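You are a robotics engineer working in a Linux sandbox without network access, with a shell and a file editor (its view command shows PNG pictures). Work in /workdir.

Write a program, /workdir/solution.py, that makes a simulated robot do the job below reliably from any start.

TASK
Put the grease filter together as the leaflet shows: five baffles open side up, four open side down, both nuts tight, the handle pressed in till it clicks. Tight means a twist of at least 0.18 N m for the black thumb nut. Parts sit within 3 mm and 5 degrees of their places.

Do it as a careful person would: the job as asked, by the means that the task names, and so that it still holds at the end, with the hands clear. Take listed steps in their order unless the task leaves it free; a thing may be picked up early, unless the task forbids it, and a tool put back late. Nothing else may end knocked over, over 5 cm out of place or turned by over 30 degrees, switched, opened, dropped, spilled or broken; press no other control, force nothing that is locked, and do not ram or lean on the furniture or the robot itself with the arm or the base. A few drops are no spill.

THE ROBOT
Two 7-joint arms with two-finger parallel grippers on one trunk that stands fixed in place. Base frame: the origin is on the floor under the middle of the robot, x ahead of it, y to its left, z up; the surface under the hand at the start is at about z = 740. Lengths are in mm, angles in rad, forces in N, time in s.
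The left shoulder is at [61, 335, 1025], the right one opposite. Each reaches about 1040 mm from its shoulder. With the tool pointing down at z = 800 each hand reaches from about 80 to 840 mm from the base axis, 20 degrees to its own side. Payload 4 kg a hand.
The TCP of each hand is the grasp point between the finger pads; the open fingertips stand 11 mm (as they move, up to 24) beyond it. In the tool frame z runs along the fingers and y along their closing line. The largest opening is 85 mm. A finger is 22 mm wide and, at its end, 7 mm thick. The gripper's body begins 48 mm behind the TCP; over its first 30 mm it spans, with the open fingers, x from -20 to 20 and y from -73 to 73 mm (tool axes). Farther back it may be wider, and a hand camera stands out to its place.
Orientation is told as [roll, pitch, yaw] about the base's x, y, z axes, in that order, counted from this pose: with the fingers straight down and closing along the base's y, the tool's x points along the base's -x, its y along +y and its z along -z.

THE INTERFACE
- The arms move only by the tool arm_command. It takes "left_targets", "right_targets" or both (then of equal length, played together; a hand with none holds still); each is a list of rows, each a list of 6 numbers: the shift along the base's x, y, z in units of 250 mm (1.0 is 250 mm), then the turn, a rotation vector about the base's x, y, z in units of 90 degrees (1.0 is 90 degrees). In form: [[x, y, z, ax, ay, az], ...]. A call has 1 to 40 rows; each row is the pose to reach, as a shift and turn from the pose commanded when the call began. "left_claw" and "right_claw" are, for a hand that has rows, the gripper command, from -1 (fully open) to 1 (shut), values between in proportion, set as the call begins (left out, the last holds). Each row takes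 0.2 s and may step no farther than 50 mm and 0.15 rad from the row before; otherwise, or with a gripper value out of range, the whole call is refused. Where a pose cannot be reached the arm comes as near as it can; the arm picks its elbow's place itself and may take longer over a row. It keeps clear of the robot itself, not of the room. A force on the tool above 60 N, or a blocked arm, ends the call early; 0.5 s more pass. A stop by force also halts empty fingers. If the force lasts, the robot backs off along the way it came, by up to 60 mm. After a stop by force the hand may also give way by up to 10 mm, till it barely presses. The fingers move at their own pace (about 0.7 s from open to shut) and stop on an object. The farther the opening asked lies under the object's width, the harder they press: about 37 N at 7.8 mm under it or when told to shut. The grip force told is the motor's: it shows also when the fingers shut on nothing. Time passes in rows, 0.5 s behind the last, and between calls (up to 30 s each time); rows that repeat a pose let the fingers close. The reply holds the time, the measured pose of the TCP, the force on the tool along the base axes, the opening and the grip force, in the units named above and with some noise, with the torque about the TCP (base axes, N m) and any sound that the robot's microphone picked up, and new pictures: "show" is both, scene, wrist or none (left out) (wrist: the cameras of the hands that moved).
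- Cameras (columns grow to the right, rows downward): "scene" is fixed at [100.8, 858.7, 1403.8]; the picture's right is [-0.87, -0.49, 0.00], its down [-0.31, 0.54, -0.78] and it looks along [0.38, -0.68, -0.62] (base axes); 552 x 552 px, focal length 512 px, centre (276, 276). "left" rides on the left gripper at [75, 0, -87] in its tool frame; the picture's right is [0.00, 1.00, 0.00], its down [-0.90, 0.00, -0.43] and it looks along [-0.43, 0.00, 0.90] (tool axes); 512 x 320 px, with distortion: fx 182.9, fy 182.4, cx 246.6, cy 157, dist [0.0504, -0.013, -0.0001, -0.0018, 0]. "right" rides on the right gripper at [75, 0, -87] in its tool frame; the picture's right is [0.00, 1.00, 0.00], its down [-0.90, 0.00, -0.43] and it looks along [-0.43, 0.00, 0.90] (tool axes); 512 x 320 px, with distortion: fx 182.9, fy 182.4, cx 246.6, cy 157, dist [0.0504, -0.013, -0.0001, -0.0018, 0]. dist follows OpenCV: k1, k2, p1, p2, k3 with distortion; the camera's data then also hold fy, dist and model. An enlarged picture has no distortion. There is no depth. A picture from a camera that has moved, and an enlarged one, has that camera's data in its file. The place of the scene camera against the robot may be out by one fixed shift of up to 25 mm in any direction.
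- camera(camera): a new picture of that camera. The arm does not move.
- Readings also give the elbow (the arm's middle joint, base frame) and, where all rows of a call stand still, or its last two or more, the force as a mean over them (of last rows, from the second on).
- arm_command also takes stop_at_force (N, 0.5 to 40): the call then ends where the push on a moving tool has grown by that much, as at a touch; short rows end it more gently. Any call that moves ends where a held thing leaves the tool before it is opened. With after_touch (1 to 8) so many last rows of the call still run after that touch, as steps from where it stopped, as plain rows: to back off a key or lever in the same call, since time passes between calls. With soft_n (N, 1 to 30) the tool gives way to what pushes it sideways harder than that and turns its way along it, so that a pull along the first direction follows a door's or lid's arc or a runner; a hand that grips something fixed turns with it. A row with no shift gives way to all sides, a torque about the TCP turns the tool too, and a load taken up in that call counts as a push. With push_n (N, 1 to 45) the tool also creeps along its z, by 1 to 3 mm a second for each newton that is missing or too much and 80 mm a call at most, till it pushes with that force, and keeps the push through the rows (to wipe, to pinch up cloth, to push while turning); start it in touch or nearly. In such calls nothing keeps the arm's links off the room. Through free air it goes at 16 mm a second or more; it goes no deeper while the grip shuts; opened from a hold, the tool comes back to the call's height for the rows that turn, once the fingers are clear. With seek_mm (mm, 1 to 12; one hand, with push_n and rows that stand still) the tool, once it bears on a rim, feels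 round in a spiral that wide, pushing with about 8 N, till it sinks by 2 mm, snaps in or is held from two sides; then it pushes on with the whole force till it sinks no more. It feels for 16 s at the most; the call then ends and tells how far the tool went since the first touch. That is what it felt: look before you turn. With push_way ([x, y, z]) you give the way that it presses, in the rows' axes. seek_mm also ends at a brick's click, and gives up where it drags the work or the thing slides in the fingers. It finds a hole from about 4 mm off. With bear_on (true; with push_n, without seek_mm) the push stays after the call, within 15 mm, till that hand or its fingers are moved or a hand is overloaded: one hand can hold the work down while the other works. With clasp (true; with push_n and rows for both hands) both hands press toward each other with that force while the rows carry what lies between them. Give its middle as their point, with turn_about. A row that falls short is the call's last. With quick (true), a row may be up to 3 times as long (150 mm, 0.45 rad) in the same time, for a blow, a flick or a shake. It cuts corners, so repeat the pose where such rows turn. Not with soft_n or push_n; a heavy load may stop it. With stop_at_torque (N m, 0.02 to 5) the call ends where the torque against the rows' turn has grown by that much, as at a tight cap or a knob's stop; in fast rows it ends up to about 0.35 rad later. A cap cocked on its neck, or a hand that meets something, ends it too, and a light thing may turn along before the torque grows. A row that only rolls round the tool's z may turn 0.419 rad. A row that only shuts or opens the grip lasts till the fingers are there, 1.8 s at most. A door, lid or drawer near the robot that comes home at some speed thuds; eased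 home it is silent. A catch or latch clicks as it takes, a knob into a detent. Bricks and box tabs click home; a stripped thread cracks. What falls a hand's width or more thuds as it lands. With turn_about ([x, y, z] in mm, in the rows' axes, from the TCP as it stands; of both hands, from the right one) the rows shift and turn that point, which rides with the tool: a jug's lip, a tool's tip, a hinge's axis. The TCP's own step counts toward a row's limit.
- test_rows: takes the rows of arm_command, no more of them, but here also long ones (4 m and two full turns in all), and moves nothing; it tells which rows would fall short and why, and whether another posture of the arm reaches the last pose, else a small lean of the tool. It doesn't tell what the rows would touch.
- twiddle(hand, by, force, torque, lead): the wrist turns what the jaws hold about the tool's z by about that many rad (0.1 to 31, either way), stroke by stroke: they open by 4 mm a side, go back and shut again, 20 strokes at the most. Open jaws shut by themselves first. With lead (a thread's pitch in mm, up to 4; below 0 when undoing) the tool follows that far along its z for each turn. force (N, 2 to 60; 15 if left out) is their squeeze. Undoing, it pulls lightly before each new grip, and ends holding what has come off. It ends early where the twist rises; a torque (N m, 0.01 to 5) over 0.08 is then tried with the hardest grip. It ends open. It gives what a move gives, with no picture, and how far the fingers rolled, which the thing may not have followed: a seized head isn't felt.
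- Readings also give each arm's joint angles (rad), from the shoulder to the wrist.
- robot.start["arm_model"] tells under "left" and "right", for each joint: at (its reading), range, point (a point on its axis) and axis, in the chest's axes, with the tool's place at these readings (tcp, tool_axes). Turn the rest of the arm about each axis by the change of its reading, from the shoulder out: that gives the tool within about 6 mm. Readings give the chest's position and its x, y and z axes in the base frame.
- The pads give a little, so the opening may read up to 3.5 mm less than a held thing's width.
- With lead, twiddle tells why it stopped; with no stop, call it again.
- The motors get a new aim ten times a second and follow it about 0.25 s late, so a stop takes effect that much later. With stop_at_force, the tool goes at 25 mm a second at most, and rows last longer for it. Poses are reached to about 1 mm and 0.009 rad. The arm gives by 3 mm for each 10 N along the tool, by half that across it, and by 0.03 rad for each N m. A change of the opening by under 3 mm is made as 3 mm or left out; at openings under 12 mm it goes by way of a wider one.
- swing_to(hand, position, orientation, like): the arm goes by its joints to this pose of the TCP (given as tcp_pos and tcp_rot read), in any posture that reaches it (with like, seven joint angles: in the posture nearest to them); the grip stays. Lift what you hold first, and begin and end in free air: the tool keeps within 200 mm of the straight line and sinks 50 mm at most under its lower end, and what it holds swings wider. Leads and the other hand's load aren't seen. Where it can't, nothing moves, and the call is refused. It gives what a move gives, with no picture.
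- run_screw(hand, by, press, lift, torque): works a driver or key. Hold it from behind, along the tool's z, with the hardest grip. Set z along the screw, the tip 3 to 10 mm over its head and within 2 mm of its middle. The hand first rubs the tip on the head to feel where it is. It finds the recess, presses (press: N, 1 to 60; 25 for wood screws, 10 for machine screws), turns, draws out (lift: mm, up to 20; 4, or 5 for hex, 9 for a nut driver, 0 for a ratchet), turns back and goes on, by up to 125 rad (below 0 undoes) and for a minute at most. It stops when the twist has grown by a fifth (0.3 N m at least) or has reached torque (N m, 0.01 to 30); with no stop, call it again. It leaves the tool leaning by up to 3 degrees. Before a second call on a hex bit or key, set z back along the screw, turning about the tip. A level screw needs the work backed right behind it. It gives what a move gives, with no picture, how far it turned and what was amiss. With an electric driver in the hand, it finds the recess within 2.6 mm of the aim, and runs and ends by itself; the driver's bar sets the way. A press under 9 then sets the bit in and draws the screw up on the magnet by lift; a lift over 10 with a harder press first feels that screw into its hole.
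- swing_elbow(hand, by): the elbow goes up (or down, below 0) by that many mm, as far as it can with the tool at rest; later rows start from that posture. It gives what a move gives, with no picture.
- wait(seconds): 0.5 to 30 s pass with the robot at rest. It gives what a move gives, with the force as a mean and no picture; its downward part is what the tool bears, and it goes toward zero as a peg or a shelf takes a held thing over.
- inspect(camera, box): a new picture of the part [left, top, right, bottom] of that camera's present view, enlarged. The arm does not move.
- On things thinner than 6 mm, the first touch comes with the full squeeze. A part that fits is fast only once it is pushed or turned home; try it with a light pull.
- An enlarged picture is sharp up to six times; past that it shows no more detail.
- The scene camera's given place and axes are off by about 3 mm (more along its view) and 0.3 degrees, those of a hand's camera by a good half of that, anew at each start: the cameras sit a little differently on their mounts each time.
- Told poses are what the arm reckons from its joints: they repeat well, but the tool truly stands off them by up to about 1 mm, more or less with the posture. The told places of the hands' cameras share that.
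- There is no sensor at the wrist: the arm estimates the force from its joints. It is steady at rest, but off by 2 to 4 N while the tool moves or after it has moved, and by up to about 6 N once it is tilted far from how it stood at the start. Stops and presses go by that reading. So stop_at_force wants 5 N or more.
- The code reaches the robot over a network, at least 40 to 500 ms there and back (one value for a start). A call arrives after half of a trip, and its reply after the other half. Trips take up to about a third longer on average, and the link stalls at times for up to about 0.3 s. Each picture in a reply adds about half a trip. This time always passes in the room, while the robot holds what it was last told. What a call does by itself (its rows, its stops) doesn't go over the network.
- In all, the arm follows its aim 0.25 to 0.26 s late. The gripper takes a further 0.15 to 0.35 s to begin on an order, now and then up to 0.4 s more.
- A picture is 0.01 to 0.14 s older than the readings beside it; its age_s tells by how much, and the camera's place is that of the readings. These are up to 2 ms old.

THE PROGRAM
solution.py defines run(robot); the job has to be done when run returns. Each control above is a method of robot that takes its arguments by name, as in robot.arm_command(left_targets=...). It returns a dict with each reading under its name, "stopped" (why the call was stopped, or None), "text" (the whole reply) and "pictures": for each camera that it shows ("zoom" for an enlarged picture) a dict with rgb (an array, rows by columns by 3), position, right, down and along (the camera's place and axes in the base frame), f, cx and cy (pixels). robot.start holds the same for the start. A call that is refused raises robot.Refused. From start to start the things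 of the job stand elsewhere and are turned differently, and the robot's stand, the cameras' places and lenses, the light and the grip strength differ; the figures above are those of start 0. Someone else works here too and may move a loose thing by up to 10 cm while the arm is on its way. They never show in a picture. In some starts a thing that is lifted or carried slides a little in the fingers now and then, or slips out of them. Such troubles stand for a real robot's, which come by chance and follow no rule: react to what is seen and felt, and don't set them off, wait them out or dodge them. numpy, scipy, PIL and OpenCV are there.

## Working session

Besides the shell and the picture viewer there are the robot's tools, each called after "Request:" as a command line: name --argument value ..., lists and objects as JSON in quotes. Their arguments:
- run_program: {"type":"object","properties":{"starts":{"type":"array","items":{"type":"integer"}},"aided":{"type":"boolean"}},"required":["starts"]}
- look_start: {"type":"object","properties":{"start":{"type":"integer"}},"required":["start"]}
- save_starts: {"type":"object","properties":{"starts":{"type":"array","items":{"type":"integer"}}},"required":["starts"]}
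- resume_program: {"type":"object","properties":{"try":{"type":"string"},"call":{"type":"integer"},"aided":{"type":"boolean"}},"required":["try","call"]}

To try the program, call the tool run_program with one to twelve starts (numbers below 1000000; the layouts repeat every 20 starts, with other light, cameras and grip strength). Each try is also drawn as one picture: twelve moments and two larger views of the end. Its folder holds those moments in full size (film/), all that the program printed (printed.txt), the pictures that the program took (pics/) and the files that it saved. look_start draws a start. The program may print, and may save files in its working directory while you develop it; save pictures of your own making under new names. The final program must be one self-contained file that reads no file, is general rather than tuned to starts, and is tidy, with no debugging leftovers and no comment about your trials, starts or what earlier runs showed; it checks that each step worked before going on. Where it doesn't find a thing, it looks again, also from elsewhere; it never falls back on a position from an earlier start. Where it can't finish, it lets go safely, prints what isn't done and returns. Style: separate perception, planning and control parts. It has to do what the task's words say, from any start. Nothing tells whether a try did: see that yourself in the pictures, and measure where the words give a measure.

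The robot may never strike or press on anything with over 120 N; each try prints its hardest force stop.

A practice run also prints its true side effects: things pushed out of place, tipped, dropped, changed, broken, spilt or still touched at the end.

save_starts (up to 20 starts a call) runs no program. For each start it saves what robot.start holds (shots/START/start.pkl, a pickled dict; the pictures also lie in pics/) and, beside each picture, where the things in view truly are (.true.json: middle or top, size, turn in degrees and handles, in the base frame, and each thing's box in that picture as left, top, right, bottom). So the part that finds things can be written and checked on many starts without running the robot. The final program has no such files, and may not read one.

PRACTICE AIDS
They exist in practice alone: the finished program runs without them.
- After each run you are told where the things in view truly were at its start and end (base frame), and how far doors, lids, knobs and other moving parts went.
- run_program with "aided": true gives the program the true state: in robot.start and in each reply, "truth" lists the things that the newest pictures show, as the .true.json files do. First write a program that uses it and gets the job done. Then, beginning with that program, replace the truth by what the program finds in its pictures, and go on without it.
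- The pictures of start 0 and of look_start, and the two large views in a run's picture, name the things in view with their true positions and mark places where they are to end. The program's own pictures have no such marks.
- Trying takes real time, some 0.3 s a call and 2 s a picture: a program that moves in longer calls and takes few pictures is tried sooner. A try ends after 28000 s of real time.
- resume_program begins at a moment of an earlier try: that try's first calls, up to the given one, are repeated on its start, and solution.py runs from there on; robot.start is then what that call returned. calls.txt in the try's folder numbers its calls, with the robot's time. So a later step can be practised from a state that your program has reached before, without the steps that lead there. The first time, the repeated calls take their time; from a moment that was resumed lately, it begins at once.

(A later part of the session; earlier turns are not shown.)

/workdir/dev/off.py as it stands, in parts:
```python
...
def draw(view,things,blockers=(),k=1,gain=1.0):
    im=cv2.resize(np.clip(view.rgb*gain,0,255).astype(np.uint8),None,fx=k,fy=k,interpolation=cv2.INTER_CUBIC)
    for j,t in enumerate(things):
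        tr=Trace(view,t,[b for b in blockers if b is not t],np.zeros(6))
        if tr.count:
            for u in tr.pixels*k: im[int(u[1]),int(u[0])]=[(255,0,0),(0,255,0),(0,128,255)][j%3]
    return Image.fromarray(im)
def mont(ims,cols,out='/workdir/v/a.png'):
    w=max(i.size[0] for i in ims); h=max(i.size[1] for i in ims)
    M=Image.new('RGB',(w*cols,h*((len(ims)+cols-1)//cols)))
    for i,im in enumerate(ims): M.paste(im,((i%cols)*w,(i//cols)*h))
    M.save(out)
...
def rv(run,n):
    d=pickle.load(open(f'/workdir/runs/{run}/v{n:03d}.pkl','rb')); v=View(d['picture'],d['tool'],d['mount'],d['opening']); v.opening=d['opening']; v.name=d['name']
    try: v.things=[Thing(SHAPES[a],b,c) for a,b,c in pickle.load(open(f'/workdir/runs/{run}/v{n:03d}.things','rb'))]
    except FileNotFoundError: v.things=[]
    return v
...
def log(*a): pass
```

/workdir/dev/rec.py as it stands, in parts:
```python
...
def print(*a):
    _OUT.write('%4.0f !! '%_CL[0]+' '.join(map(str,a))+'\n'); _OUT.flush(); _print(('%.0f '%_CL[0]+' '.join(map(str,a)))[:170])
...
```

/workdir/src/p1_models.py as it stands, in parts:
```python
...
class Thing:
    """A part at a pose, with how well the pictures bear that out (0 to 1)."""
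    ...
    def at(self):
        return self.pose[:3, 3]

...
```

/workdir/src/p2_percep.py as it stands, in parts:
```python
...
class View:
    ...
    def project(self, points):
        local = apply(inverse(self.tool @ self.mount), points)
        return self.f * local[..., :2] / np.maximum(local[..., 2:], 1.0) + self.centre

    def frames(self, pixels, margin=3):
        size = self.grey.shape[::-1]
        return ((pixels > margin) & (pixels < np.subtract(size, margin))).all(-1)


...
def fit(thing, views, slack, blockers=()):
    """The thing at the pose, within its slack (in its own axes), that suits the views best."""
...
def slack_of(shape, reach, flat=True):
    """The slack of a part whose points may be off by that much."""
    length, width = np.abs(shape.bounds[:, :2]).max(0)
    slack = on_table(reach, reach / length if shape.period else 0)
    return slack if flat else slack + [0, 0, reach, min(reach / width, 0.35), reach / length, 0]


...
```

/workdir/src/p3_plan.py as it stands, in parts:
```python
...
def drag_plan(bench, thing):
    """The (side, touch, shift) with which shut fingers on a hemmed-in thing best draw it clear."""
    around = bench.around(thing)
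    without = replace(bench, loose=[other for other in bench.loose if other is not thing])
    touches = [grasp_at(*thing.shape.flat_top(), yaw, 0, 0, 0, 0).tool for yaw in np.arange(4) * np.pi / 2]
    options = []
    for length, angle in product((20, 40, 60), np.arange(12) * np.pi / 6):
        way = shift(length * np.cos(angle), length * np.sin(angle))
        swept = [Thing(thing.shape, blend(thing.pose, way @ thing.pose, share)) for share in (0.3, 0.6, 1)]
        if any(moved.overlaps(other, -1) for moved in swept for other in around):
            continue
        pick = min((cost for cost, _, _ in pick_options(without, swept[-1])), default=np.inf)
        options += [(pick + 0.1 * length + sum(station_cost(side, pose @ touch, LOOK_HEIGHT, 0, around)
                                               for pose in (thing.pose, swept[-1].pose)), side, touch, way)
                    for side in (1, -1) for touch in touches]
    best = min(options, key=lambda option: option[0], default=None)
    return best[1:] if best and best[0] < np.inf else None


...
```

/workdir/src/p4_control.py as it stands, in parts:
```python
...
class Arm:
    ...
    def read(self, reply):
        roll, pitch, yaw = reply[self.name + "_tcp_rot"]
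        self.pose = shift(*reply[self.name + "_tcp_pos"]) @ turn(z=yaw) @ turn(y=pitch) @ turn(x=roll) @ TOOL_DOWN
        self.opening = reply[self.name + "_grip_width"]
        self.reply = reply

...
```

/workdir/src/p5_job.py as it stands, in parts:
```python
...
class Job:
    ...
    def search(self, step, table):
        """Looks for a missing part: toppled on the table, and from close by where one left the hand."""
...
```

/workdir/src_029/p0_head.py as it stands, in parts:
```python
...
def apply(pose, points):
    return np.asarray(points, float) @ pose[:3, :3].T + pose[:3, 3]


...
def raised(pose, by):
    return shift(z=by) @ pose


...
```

```bash
cd /workdir && sed -i 's/product((20, 40, 60), np.arange(12)/product((25, 45, 65), np.arange(12)/' src/p3_plan.py; grep -h -E "tightened|pressed|HEARD|sought" runs/030_start*/log.txt | cut -c1-200 | sed -E 's/l \[[^]]*\]|r \[[^]]*\]//' ; grep -h "lowered" runs/030_start*/log.txt | sed -E 's/.*\[([^]]*)\]$/\1/' | awk '{print int($3+100.5)-100}' | sort -n | uniq -c | tr '\n' ';'; echo; grep -h "confirm" runs/030_start*/log.txt | sed -E 's/.*<(\w+).* s=([0-9.]+)>.*/\1 \2/' | sort -k2 -n | head -12 | tr '\n' ';'; echo; grep -h "examine" runs/030_start*/log.txt | sed -E 's/.*<(\w+).* s=([0-9.]+)>.*/\1 \2/' | sort -k2 -n | head -12| tr '\n' ';'; echo; grep -h " hold #" runs/030_start*/log.txt | sed -E 's/.*<(\w+).* s=([0-9.]+)>.*/\1 \2/' | sort -k2 -n | head -12| tr '\n' ';'; echo;  grep -h " lifted #" runs/030_start*/log.txt | sed -E 's/.*<(\w+).* s=([0-9.]+)>.*/\1 \2/' | sort -k2 -n | head -12| tr '\n' ';'
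```

```text
 549 sought  w=27.3 F=[2.2, 1.3, 2.0]  sides; the commanded pose is now the measured one [-0.1  0.2 -5.3  0.1  0.2  0. ]
 797 tightened  w=41.3 F=[-0.7, -0.2, -0.1] he twist at the wrist rose to the torque asked for 38.06 [-1.   0.6  0.  -0.1  0.4 24. ] [0.7 0.9]
1115 tightened  w=41.6 F=[-0.4, 0.6, 1.6] he twist at the wrist rose to the torque asked for 38.06 [ 0.2  0.5 -0.   0.3 -0.1 19.5] [-0.3  0.5]
   HEARD snap t=1192
1192 pressed  w=14.0 F=[-9.5, -5.7, 31.6]  [-0.1 -0.4  0.1  0.2  0.  -0.1]
1027 tightened  w=41.8 F=[-0.3, -2.2, 1.2] he twist at the wrist rose to the torque asked for 39.86 [ 1.4 -0.   0.2 -0.2 -0.3 20.7] [ 0.1 -1.4]
1303 tightened  w=41.0 F=[0.2, -1.3, 1.1] he twist at the wrist rose to the torque asked for 38.06 [-0.3  0.  -0.5  0.3 -0.  22.2] [-0.1  0.2]
   HEARD snap t=1373
1373 pressed  w=14.0 F=[-13.2, -8.9, 31.7]  [ 0.1  0.5  0.1  0.1 -0.4  0.1]
 792 tightened  w=41.2 F=[0.9, 0.1, 0.2] he twist at the wrist rose to the torque asked for 38.06 [-1.5  0.2  0.2  0.1  0.1 20.9] [-0.8  1.3]
1070 tightened  w=41.2 F=[1.2, -0.3, 0.6] he twist at the wrist rose to the torque asked for 38.06 [-1.  -0.2  0.2  0.1 -0.1 18.8] [ 1.  -0.3]
   HEARD snap t=1140
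1140 pressed  w=13.9 F=[-12.3, 7.3, 32.6]  [ 0.6  0.5 -0.2 -0.3 -0.3  0.1]
1170 tightened  w=41.2 F=[-1.0, -0.8, -1.2] he twist at the wrist rose to the torque asked for 38.06 [ 1.   1.1  0.2 -0.2 -0.3 19.6] [-0.8  1.3]
1481 tightened  w=41.2 F=[-0.9, 0.7, -0.8] he twist at the wrist rose to the torque asked for 38.06 [-0.8 -0.5 -0.4  0.  -0.1 22.7] [0.3 0.9]
1562 pressed  w=14.0 F=[-10.3, -4.8, 31.0]  [ 0.   0.  -0.8  0.2 -0.2 -0. ]
1021 tightened  w=41.3 F=[0.5, -0.2, -0.6] he twist at the wrist rose to the torque asked for 38.06 [ 0.4  0.1  0.2  0.  -0.1 18.6] [-0.4 -0. ]
1300 tightened  w=41.3 F=[-0.9, 0.3, -0.7] he twist at the wrist rose to the torque asked for 38.06 [-0.9 -0.4  0.1  0.1 -0.1 26. ] [ 0.9 -0.4]
   HEARD snap t=1382
1382 pressed  w=14.1 F=[-9.4, -4.6, 33.0]  [-1.1  0.2  0.6  0.3 -0.3  0.2]
 854 tightened  w=41.3 F=[-0.6, -1.6, 1.6] he twist at the wrist rose to the torque asked for 38.06 [ 0.6 -0.8 -0.4 -0.1 -0.1 17.5] [ 1.  -0.4]
1143 tightened  w=41.3 F=[-1.4, 0.5, 1.5] he twist at the wrist rose to the torque asked for 38.06 [-0.8  0.4  0.4 -0.1  0.1 27.1] [0.5 0.7]
1182 pressed  w=14.1 F=[-8.5, 1.8, 29.5]  [ 0.2  0.1 -9.2  0.3  0.4 -0.4]
   HEARD snap t=1185
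1185 pressed  w=14.1 F=[-0.5, -0.1, 2.0]  sides; the commanded pose is now the measured one [-1.8  0.6 -0.2 -0.1 -0.6 -0.1]
 879 tightened  w=41.1 F=[0.3, -0.2, 0.3] he twist at the wrist rose to the torque asked for 38.06 [-0.7  0.  -0.2 -0.1 -0.2 19.3] [-0.1  0.7]
1201 tightened  w=41.1 F=[1.8, 0.9, 0.6] he twist at the wrist rose to the torque asked for 38.06 [-0.   0.7 -0.4  0.1  0.4 18.6] [-0.6 -0.3]
1282 pressed  w=14.0 F=[-8.3, 0.8, 30.8]  [ 0.4  0.5 -8.9  0.1  0.5  0.1]
   HEARD snap t=1285
1285 pressed  w=14.0 F=[0.1, -0.5, 2.5]  sides; the commanded pose is now the measured one [-2.5  0.1  0.2 -0.2 -0.2 -0.1]
 877 tightened  w=41.1 F=[-0.8, -0.3, 1.6] he twist at the wrist rose to the torque asked for 38.06 [-0.1 -0.6  0.   0.1 -0.1 28.9] [0.5 0.4]
1175 tightened  w=41.5 F=[-1.2, 1.6, 0.3] he twist at the wrist rose to the torque asked for 38.06 [-0.6 -0.5 -0.1  0.3 -0.3 20. ] [ 0.8 -0.3]
   HEARD snap t=1262
1262 pressed  w=13.9 F=[-5.1, -3.1, 31.9]  [-0.8 -0.3  0.1 -0.1  0.  -0. ]
 796 tightened  w=41.2 F=[2.4, -0.8, -0.2] he twist at the wrist rose to the torque asked for 38.06 [-1.9  0.9 -0.7 -0.   0.1 20.1] [-1.3  1.7]
1090 tightened  w=41.2 F=[-1.8, -0.7, 1.2] he twist at the wrist rose to the torque asked for 38.06 [-0.2 -0.1 -0.8 -0.2  0.2 25.7] [ 0.2 -0.2]
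   HEARD snap t=1169
1169 pressed  w=14.0 F=[-10.8, -5.8, 31.9]  [ 0.4 -0.7  0.4  0.1 -0.2 -0. ]
1093 tightened  w=42.5 F=[0.2, -0.4, 1.8] he twist at the wrist rose to the torque asked for 38.30 [ 0.2  1.  -0.5 -0.2 -0.1  6.9] [-1.  -0.2]
1394 tightened  w=41.9 F=[-0.1, 0.0, 2.3] he twist at the wrist rose to the torque asked for 38.06 [-0.6 -0.3  0.  -0.  -0.1 31.2] [-0.   0.7]
1482 pressed  w=13.9 F=[-7.6, 4.7, 32.2]  [ 0.4 -0.4  0.2  0.6 -0.   0. ]
1124 tightened  w=41.1 F=[-1.5, 0.4, -2.1] he twist at the wrist rose to the torque asked for 38.06 [ 0.7 -1.2 -0.4 -0.3  0.2 21.6] [ 1.3 -0.4]
1421 tightened  w=41.7 F=[-1.1, -0.9, 0.3] he twist at the wrist rose to the torque asked for 38.06 [-0.2 -0.3 -0.5 -0.1  0.1 20.2] [ 0.4 -0.2]
   HEARD snap t=1497
1497 pressed  w=13.9 F=[-5.6, -7.6, 32.4]  [-0.4  0.3 -0.2  0.1 -0.2  0.2]
1743 tightened  w=41.6 F=[2.0, -1.1, 0.3] he twist at the wrist rose to the torque asked for 38.06 [ 0.5 -0.2  0.5 -0.2 -0.1 25.1] [ 0.2 -0.5]
2031 tightened  w=41.2 F=[3.4, -3.8, -0.6] he twist at the wrist rose to the torque asked for 38.06 [-0.   1.  -0.1  0.1  0.1 23. ] [-1.  -0.4]
2120 pressed  w=14.0 F=[-8.8, -8.4, 32.4]  [-0.4 -0.2 -6.5  0.3  0.2  0.1]
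   HEARD snap t=2137
2137 pressed  w=14.0 F=[-5.9, 0.5, 9.5]  [-2.5  1.3  3.2 -0.  -0.1  0.1]
      1 -12;      2 -9;      8 -8;      2 -7;     11 -6;     12 -5;      1 -2;     16 -1;     86 0;     17 1;
up 0.47;up 0.52;up 0.53;up 0.53;up 0.53;up 0.57;up 0.58;up 0.59;up 0.60;up 0.60;up 0.60;up 0.61;
down 0.31;up 0.33;up 0.45;up 0.58;up 0.58;up 0.58;up 0.59;up 0.59;up 0.59;up 0.59;up 0.61;up 0.61;
up 0.51;up 0.56;up 0.59;up 0.59;up 0.59;up 0.60;up 0.60;up 0.61;up 0.61;up 0.61;up 0.61;up 0.62;
up 0.53;up 0.54;up 0.60;up 0.60;up 0.61;up 0.61;up 0.62;up 0.62;up 0.62;up 0.63;up 0.63;up 0.63;
```

```bash
cd /workdir && ls runs/030_start51 | grep -v -E "^v[0-9]" ; tail -14 runs/030_start51/calls.txt | cut -c1-200; for s in 51 57 59 54; do grep -v "~" runs/030_start$s/log.txt | tail -16 | cut -c1-170; echo; done; echo; for d in runs/0[12]*_start*; do [ -f $d/log.txt ] && grep -q pressed $d/log.txt && echo -n "$(basename $d):$(grep -c 'HEARD snap' $d/log.txt) "; done
```

```text
calls.txt
film
film.png
log.txt
pics
printed.txt
solution.py
survey001.pkl
survey033.pkl
survey099.pkl
621 1540.5 s arm_command
622 1544.1 s arm_command
623 1552.8 s arm_command
624 1553.3 s inspect
625 1556.0 s arm_command
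626 1556.4 s inspect
627 1558.1 s arm_command
628 1559.2 s arm_command
629 1561.8 s arm_command
630 1564.5 s arm_command
631 1565.8 s arm_command
632 1567.9 s arm_command
633 1568.3 s inspect
634 1575.8 s arm_command
1487 plan side 1 cost 3.2 <handle, on its side [344.4 -41.4 740. ] -70.2 s=0.68> grasp [-36.    5.5   3.9] tilt 0 w 16 seat [ 0.   0.  42.4] handover
1495 examine #133 #134 <handle, on its side [343.  -42.8 740. ] -70.0 s=0.84> [ 0.9 -1.9  0.   0.   0.   0.2]
1503 grip l [335.7  -7.2 766.6] w=16.0 F=[0.2, 0.0, 0.7] 
1505 lifted #135 <handle, on its side [343.  -43.1 818.1] -70.0 s=0.90>
1513 held out <handle, upright [466.3  -0.2 939.7] 0.0 s=0.84> [ 0.1 -0.1  0.1  0.   0.1  0.1]
1518 handover #137 <handle, upright [467.3   1.1 940.6] -0.1 s=0.96> [ 1.   1.2  0.9 -0.5  1.2 -0.1]
1529 grip r [466.9   0.8 984.6] w=14.0 F=[-1.3, 0.0, -0.6] 
1553 hold #138 <handle, upright [523.4 -77.6 826.7] 79.5 s=0.91> [ 0.4 -0.  -0.3 -0.   0.  -0. ]
1553 frame #138 <frame [524.3 -76.9 740.6] 79.9 s=0.81> [1.  1.2]
1556 hold #139 <handle, upright [524.4 -76.3 797.4] 79.6 s=0.82> [ 0.3  0.  -0.  -0.  -0.1  0. ]
1556 frame #139 <frame [524.5 -76.4 740.9] 79.9 s=0.76> [0.2 0.5]
1559 lowered r [524.5 -76.9 834.5] w=14.0 F=[-0.6, 0.2, 0.4]  [-0.1 -0.1 -7.7  0.  -0.1 -0.2]
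1562 pressed r [524.4 -77.  827.6] w=14.0 F=[-10.3, -4.8, 31.0]  [ 0.   0.  -0.8  0.2 -0.2 -0. ]
1568 frame #140 <frame [524.7 -76.9 740.9] 79.9 s=0.86> [ 0.2 -0.5]
1568 confirm #140 <handle, upright [524.8 -76.4 782.4] 80.0 s=0.92> [ 0.4 -0.1  0.   0.   0.   0.1]
1576 !! The filter is assembled.

1400 plan side -1 cost 3.2 <handle, on its side [ 421.8 -366.5  740. ] 12.3 s=0.77> grasp [-36.    5.5   3.9] tilt 0 w 16 seat [ 0.   0.  42.4] handover
1411 examine #133 #134 <handle, on its side [ 420.4 -366.4  740. ] 12.3 s=0.90> [-1.3  0.4  0.   0.   0.  -0.1]
1423 grip r [ 383.7 -368.8  766.7] w=16.1 F=[-0.2, -0.4, 2.1] 
1424 lifted #135 <handle, on its side [ 420.2 -366.3  817.9] 12.4 s=0.76>
1437 held out <handle, upright [393.2   0.1 938.5] 179.9 s=0.72> [ 0.1 -0.1 -0.7  0.  -1.7 -0. ]
1443 handover #137 <handle, upright [393.7   0.1 940.3] -179.9 s=0.89>(up [-0.  5.]) [-0.5  0.1  1.8  2.9  2.   0.2]
1451 grip l [395.2   0.6 984.3] w=14.3 F=[0.0, 1.7, 2.3] 
1469 hold #138 <handle, upright [567.   80.  826.4] 91.8 s=0.86> [-0.1  0.1 -0.2  0.1  0.  -0.1]
1469 frame #138 <frame [567.5  80.2 740.2] 91.9 s=0.85> [-0.1 -0.1]
1472 hold #139 <handle, upright [567.5  80.3 796.6] 91.9 s=0.88> [ 0.   0.  -0.4  0.1  0.1 -0. ]
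1472 frame #139 <frame [567.2  80.9 740. ] 91.9 s=0.84> [-0.3  0.6]
1479 lowered l [568.1  81.2 834.6] w=13.9 F=[-0.3, -0.1, 1.4]  [-0.3 -1.  -7.6  0.5  0.1  0.2]
1482 pressed l [567.5  80.5 826.8] w=13.9 F=[-7.6, 4.7, 32.2]  [ 0.4 -0.4  0.2  0.6 -0.   0. ]
1488 frame #140 <frame [567.2  80.2 740. ] 91.9 s=0.88> [-0.  -0.7]
1488 confirm #140 <handle, upright [567.5  80.8 782.4] 91.9 s=0.95> [ 0.7 -0.3  0.   0.   0.   0. ]
1493 !! The filter is assembled.

2055 grip l [304.5  -4.6 766.9] w=16.0 F=[1.6, -3.9, -1.7] 
2057 lifted #247 <handle, on its side [304.4  31.4 818.2] 100.0 s=0.84>
2071 held out <handle, upright [466.5  -0.1 939.4] 0.0 s=0.76> [-0.3 -0.3  0.   0.  -0.2  0.1]
2077 handover #249 <handle, upright [467.   -1.2 939.2] 0.3 s=0.95> [ 0.6 -1.1 -0.2 -1.1  2.   0.3]
2086 grip r [466.8  -1.2 983.2] w=14.0 F=[0.2, 0.7, 2.8] 
2108 hold #250 <handle, upright [545.2  86.4 826.3] 86.3 s=0.90> [-0.2  0.1 -0.4 -0.  -0.   0.1]
2108 frame #250 <frame [544.4  84.9 740.1] 85.9 s=0.80> [-0.8 -1.2]
2111 hold #251 <handle, upright [544.2  85.7 797.1] 85.9 s=0.87> [ 0.6 -0.1  0.1 -0.1 -0.   0. ]
2111 frame #251 <frame [544.1  84.8 740.1] 85.9 s=0.81> [-0.3 -0. ]
2118 lowered r [544.   85.  833.7] w=14.0 F=[-0.4, -0.8, 2.3]  [-0.5  0.3 -7.   0.2  0.3  0. ]
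2120 pressed r [544.5  84.9 833.2] w=14.0 F=[-8.8, -8.4, 32.4]  [-0.4 -0.2 -6.5  0.3  0.2  0.1]
   HEARD snap t=2137
2137 pressed r [543.1  87.1 823.5] w=14.0 F=[-5.9, 0.5, 9.5]  [-2.5  1.3  3.2 -0.  -0.1  0.1]
2144 frame #252 <frame [543.9  86.5 740.1] 85.3 s=0.86> [-0.2  1.6]
2144 confirm #252 <handle, upright [543.1  86.7 782.4] 85.3 s=0.95> [ 0.2  0.7  0.   0.   0.  -0.1]
2152 !! The filter is assembled.

1229 grip r [405.1 -58.8 766.7] w=16.1 F=[0.9, -0.2, 0.5] 
1230 lifted #101 <handle, on its side [430.1 -85.1 817.9] -38.6 s=0.90>
1240 held out <handle, upright [393.3  -0.1 939.1] -179.9 s=0.74> [ 0.2 -0.2  0.  -0.  -0.1  0. ]
1245 handover #103 <handle, upright [393.4  -0.9 939.6] -179.3 s=0.85> [-0.1  0.9  0.5 -0.   1.3  0.6]
1253 grip l [393.5  -0.7 983.2] w=14.0 F=[1.2, 0.6, 2.7] 
1270 hold #104 <handle, upright [605.9 203.9 826.6] 175.7 s=0.88> [ 0.6  0.1 -0.1 -0.1  0.   0.1]
1270 frame #104 <frame [606.4 203.6 739.5] 175.7 s=0.87> [0.4 0.3]
1273 hold #105 <handle, upright [606.1 203.3 796.8] 175.7 s=0.89> [ 0.1 -0.  -0.2 -0.   0.1 -0. ]
1273 frame #105 <frame [606.1 203.5 739.6] 175.7 s=0.86> [-0.4 -0.1]
1280 lowered l [607.2 203.2 835.7] w=14.0 F=[1.1, -1.1, 2.9]  [ 0.4  0.4 -9.   0.2  0.3  0.1]
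1282 pressed l [607.2 203.1 835.6] w=14.0 F=[-8.3, 0.8, 30.8]  [ 0.4  0.5 -8.9  0.1  0.5  0.1]
   HEARD snap t=1285
1285 pressed l [604.3 203.7 826.5] w=14.0 F=[0.1, -0.5, 2.5]  sides; the commanded pose is now the measured one [-2.5  0.1  0.2 -0.2 -0.2 -0.1]
1291 frame #106 <frame [605.6 203.1 739.5] 175.7 s=0.88> [-0.5 -0.5]
1291 confirm #106 <handle, upright [604.7 203.5 782.4] 175.7 s=0.96> [ 0.9 -0.4  0.   0.   0.  -0.1]
1296 !! The filter is assembled.


016_start23:1 016_start28:1 016_start29:1 019_start30:1 019_start31:1 019_start32:1 019_start34:1 019_start35:1 019_start36:1 019_start37:1 019_start38:1 019_start39:1 019_start40:1 019_start41:1 021_start42:1 027_start36:1 028_start43:1 029_start49:1 
```

```bash
cd /workdir && cat > /tmp/t23.py <<'EOF'
exec(open('/workdir/dev/off.py').read())
import os,re
for d in sorted(glob.glob('/workdir/runs/030_start*')):
    r=os.path.basename(d); o=[]
    for l in open(d+'/log.txt'):
        m=re.search(r'confirm #(\d+) <(handle|nut)',l)
        if not m: continue
        v=rv(r,int(m.group(1))); fr=v.things[0]; t=v.things[1]
        S=[fit(Thing(t.shape,raised(t.pose,h)),[v],slack_of(t.shape,1.8),[fr]).support for h in (-8,-4,0,4,8)]
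        z=fit(Thing(t.shape,raised(t.pose,3)),[v],slack_of(t.shape,3)+[0,0,7,0,0,0],[fr])
        o.append('%s %s dz %.1f'%(m.group(2)[0],np.round(S,2),z.at[2]-t.at[2]))
    print(r[-2:],*o)
EOF
python3 /tmp/t23.py
```

```text
44 n [0.74 0.87 0.92 0.86 0.68] dz 0.6 n [0.67 0.89 0.97 0.92 0.67] dz 0.4 h [0.76 0.83 0.95 0.71 0.5 ] dz 0.6
48 n [0.7  0.84 0.89 0.83 0.7 ] dz 0.3 n [0.76 0.89 0.9  0.79 0.6 ] dz -0.9 h [0.77 0.82 0.92 0.75 0.57] dz 0.0
50 n [0.68 0.88 0.96 0.93 0.7 ] dz 0.8 n [0.65 0.87 0.96 0.92 0.69] dz 0.7 h [0.75 0.78 0.86 0.6  0.42] dz -0.8
51 n [0.55 0.81 0.94 0.93 0.69] dz 1.5 n [0.72 0.91 0.97 0.89 0.69] dz -0.2 h [0.8  0.85 0.93 0.88 0.68] dz 1.8
52 n [0.67 0.88 0.95 0.88 0.67] dz 0.3 n [0.64 0.87 0.94 0.89 0.61] dz 0.5 h [0.8  0.84 0.92 0.71 0.52] dz 0.0
53 n [0.64 0.78 0.89 0.89 0.7 ] dz 1.7 n [0.76 0.94 0.96 0.85 0.65] dz -0.5 h [0.79 0.84 0.95 0.79 0.65] dz 1.9
54 n [0.68 0.85 0.94 0.89 0.71] dz 0.4 n [0.67 0.86 0.93 0.87 0.61] dz 0.5 h [0.78 0.84 0.96 0.77 0.64] dz 1.0
55 n [0.69 0.87 0.96 0.93 0.73] dz 0.7 n [0.59 0.83 0.94 0.92 0.7 ] dz 1.2 h [0.85 0.82 0.91 0.71 0.45] dz -0.2
56 n [0.79 0.94 0.96 0.83 0.66] dz -1.0 n [0.58 0.83 0.95 0.93 0.63] dz 1.3 h [0.83 0.84 0.94 0.69 0.46] dz -0.3
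57 n [0.67 0.83 0.93 0.89 0.75] dz 1.1 n [0.68 0.85 0.93 0.89 0.69] dz 0.7 h [0.82 0.83 0.95 0.78 0.44] dz -0.9
58 n [0.64 0.82 0.91 0.86 0.66] dz 1.0 n [0.7  0.88 0.95 0.9  0.7 ] dz 0.7 h [0.82 0.84 0.95 0.76 0.54] dz -0.5
59 n [0.72 0.86 0.89 0.79 0.66] dz -0.3 n [0.75 0.91 0.93 0.83 0.65] dz -0.5 h [0.89 0.91 0.95 0.85 0.8 ] dz -1.2
```

```bash
cd /workdir && for s in 51 57; do grep -v "~" runs/030_start$s/log.txt | grep -E "clamp bar|HEARD" | cut -c1-190; echo; done; grep -l "Setback with the clamp bar" runs/*/log.txt runs/*/printed.txt; grep -h HEARD runs/*/log.txt | awk '{print $2,$3}' | sed 's/t=.*//' | sort | uniq -c; cat > /tmp/t24.py <<'EOF'
exec(open('/workdir/dev/off.py').read())
import re
ims=[]
for r in ('030_start51','030_start57','030_start55'):
    L=open(f'/workdir/runs/{r}/log.txt').read()
    ns=[int(m) for m in re.findall(r'examine #\d+ #(\d+) <clamp',L)]; c=int(re.findall(r'confirm #(\d+) <handle',L)[-1])
    for n in (ns[0],ns[-1],c): ims.append(draw(rv(r,n),[]))
mont(ims,3)
EOF
python3 /tmp/t24.py
```

```text
     <clamp bar [355.5 204.3 740. ] 94.9 s=0.78>
     <clamp bar [355.4 204.5 740. ] 94.9 s=0.74>
 727 plan side 1 cost 2.1 <clamp bar [355.5 205.3 740. ] 95.1 s=0.74> grasp [0.  0.  3.7] tilt 0 w 22 seat [ 0.   0.  30.4]
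 739 examine #97 #98 <clamp bar [355.9 204.4 740. ] 94.9 s=0.87> [-0.9 -0.3  0.   0.   0.  -0.2]
 750 !! Setback with the clamp bar: the left arm stopped: stopped in row 3 (left hand): the held thing left the tool; the commanded pose is now the measured one
     <clamp bar [320.3 201.4 740. ] 94.2 s=0.75>
 814 plan side -1 cost 2.1 <clamp bar [320.3 201.4 740. ] 94.2 s=0.75> grasp [0.  0.  3.7] tilt 0 w 22 seat [ 0.   0.  30.4]
 837 examine #115 #116 <clamp bar [320.7 203.1 740. ] 94.2 s=0.81> [ 1.6 -0.6  0.   0.   0.   0. ]
 851 lifted #117 <clamp bar [320.8 202.9 818.2] 94.2 s=0.84>
 855 hold #118 <clamp bar [524.8 -78.8 817.8] 79.9 s=0.81> [-0.1  0.   0.2 -0.  -0.   0. ]
 858 hold #119 <clamp bar [524.2 -76.5 802.1] 79.9 s=0.76> [-0.1 -0.   0.1  0.  -0.   0. ]
 872 confirm #120 <clamp bar [524.1 -77.  770.4] 80.0 s=0.89> [ 0.6 -0.1  0.   0.   0.  -0.1]

     <clamp bar [379.6 403.3 740. ] 89.6 s=0.82>
     <clamp bar [379.6 403.1 740. ] 89.5 s=0.81>
 672 plan side 1 cost 1.9 <clamp bar [379.6 403.1 740. ] 89.5 s=0.81> grasp [0.  0.  3.7] tilt 0 w 22 seat [ 0.   0.  30.4]
 684 examine #97 #98 <clamp bar [380.3 404.4 740. ] 89.5 s=0.84> [ 1.4 -0.7  0.   0.   0.  -0. ]
 694 !! Setback with the clamp bar: the left arm stopped: stopped in row 3 (left hand): the held thing left the tool; the commanded pose is now the measured one
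     <clamp bar [345.3 404.  740. ] 88.7 s=0.81>
 753 plan side 1 cost 2.1 <clamp bar [345.3 404.  740. ] 88.7 s=0.81> grasp [0.  0.  3.7] tilt 0 w 22 seat [ 0.   0.  30.4]
 775 examine #115 #116 <clamp bar [346.  406.1 740. ] 88.6 s=0.85> [ 2.1 -0.7  0.   0.   0.  -0.1]
 784 lifted #117 <clamp bar [346.5 406.8 817.6] 88.4 s=0.91>
 788 hold #118 <clamp bar [568.1  79.5 817.7] 92.1 s=0.86> [ 0.5  0.  -0.4 -0.  -0.2  0. ]
 791 hold #119 <clamp bar [568.4  81.6 801.4] 92.1 s=0.81> [ 0.1  0.   0.  -0.  -0.1 -0. ]
 802 confirm #120 <clamp bar [568.8  81.2 770.4] 92.2 s=0.93> [ 0.  -0.4  0.   0.   0.   0.2]

runs/016_start24/log.txt
runs/029_start47/log.txt
runs/030_start51/log.txt
runs/030_start57/log.txt
runs/016_start24/printed.txt
runs/029_start47/printed.txt
runs/030_start51/printed.txt
runs/030_start57/printed.txt
     28 snap 
      3 thud 
```

View /workdir/v/a.png

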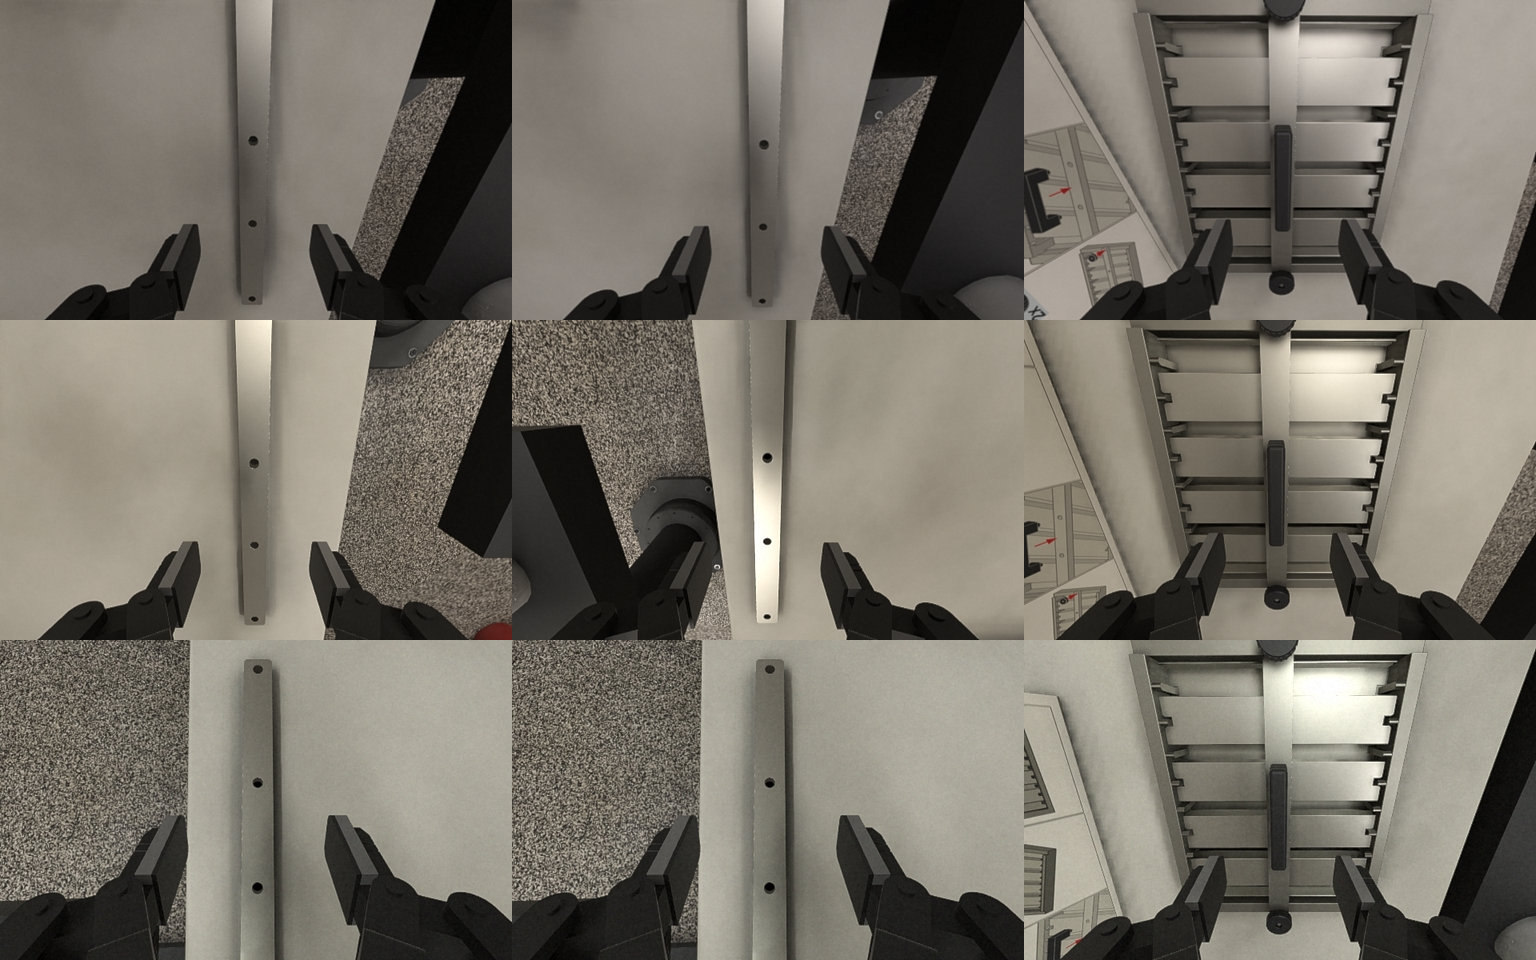

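```bash
cd /workdir && grep -v "~" runs/016_start24/log.txt | grep -E "clamp|HEARD|press" | cut -c1-170; cat dev/x_flip.py; cat > /tmp/t25.py <<'EOF'
exec(open('/workdir/dev/off.py').read())
import re
ims=[]
for r in ('030_start51','030_start57','030_start55','030_start50'):
    L=open(f'/workdir/runs/{r}/log.txt').read()
    ns=[int(m) for m in re.findall(r'examine #\d+ #(\d+) <clamp',L)]; c=int(re.findall(r'lifted #(\d+) <clamp',L)[-1])
    for n in (ns[0],ns[-1],c):
        v=rv(r,n); t=v.things[0]
        Q=sorted([v.project(apply(t.pose,[x,0,12])) for x in (-127,-36,36,127)],key=lambda q:q[1]); Q=[q for q in Q if v.frames(q)][:2]
        for q in (Q+Q)[:2]:
            ims.append(draw(v,[],k=6,gain=1.0).crop((6*q[0]-120,6*q[1]-120,6*q[0]+120,6*q[1]+120)))
mont(ims,6)
EOF
python3 /tmp/t25.py
```

```text
     <clamp bar [484.  365.8 740. ] 91.4 s=0.61>
     <clamp bar [484.3 365.8 740. ] 91.5 s=0.62>
     <clamp bar [484.1 365.9 740. ] 91.5 s=0.62>
     <clamp bar [484.2 365.7 740. ] 91.5 s=0.63>
 760 plan side 1 cost 3.8 <clamp bar [484.2 365.7 740. ] 91.5 s=0.63> grasp [0.  0.  3.7] tilt 0 w 22 seat [ 0.   0.  30.4]
 771 examine #123 #124 <clamp bar [484.5 365.4 740. ] 91.5 s=0.76> [ 0.3 -0.2]
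 785 hold #125 <clamp bar [657.1 108.8 818. ] 177.2 s=0.81> [-0.3  0.1 -0.3 -0.   0.   0.1]
 787 hold #126 <clamp bar [658.4 109.9 801.6] 177.7 s=0.82> [ 0.  -0.  -0.1 -0.   0.   0. ]
 791 hold #127 <clamp bar [656.4 109.5 818.4] 177.2 s=0.78> [ 0.5  0.1  0.1 -0.  -5.   0. ]
 793 hold #128 <clamp bar [656.4 109.7 801.4] 177.4 s=0.80> [ 0.2 -0.  -0.1  0.   0.1 -0. ]
 800 !! Setback with the clamp bar: the clamp bar does not go into its seat
 858 confirm #144 <clamp bar [657.2 113.8 770.4] 177.4 s=0.14> [-1.  -0.6  0.   0.   0.  -0. ]
     <clamp bar [482.5 365.5 740. ] 91.8 s=0.60>
 858 plan side 1 cost 3.8 <clamp bar [482.5 365.5 740. ] 91.8 s=0.60> grasp [0.  0.  3.7] tilt 0 w 22 seat [ 0.   0.  30.4]
 876 examine #145 #146 <clamp bar [482.8 364.8 740. ] 91.8 s=0.75> [ 0.3 -0.7]
 888 hold #147 <clamp bar [656.7 111.4 818.2] 177.1 s=0.75> [-0.6  0.1 -0.6 -0.   0.1  0.1]
 889 hold #148 <clamp bar [656.8 109.1 801.2] 177.6 s=0.82> [-0.1 -0.  -0.2  0.   0.1  0. ]
 899 confirm #149 <clamp bar [656.1 110.6 770.4] 177.6 s=0.87> [1. 1. 0. 0. 0. 0.]

# ---- dev: skip to a step (parts before it are in the frame), turn a part over and lay it down, go on
SKIP=globals().get("SKIP",4)
def run(robot):
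    base=dict(robot.wait(seconds=0.5)); base['pictures']={n:robot.camera(camera=n)['pictures'][n] for n in ('left','right')}
    class P:
        start=base
        def __getattr__(s,k): return getattr(robot,k)
    job=Job(P()); b=job.bench
    for st in job.steps[:SKIP]: b.seated+=[(st.part,s) for s in st.seats]; st.seats=[]
    b.frame=Thing(FRAME,flat_pose(*FRAME0)); b.middle=b.frame.at[:2].copy(); job.let_go()
    for a in job.arms.values(): job.park(a)
    for k,shape in FLIPS:
        step=job.steps[k]
        job.survey(step)
        thing=[t for t in b.loose if t.shape.kind is shape.kind and t.shape is not shape][0]
        fake=Step('lay',shape,[inverse(b.frame.pose)@thing.pose],30)
        po=place_options
        def fake_options(bench,step,seat,side,hold,release):
            o=[(station_cost(side,bench.frame.pose@seat@turn(z=a)@hold,80,release,bench.around(thing)),seat@turn(z=a)) for a in np.arange(0,6.2,np.pi if shape.kind in(BAR,BAFFLE_UP) else np.pi/4)]
            return [x for x in o if x[0]<np.inf]
        globals()['place_options']=fake_options
        picks=[Plan(c,thing,s,g,inverse(fake.laid(thing))@g.tool,fake.seats[0]) for c,s,g in pick_options(b,thing)]
        plan=handover_plan(b,fake,fake.seats[0],picks)
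        globals()['place_options']=po
        log('FLIP',plan)
        job.examine(job.hand(plan.side),thing,plan.station(b))
        job.take(fake,plan); job.hand_over(fake,plan)
        arm=job.arms[-plan.side]; goal=b.frame.pose@plan.turned@plan.second.tool
        job.travel(arm,raised(goal,70)); arm.move(raised(goal,12)); arm.probe(raised(goal,-3),6); job.release(arm); job.let_go(); b.let_go_at=None
    job.steps[4].seats=[] if NONUT else job.steps[4].seats
    for step in job.steps:
        while step.seats:
            job.fill_seat(step)
            if step.part is NUT: step.seats=[]
    job.finish()
```

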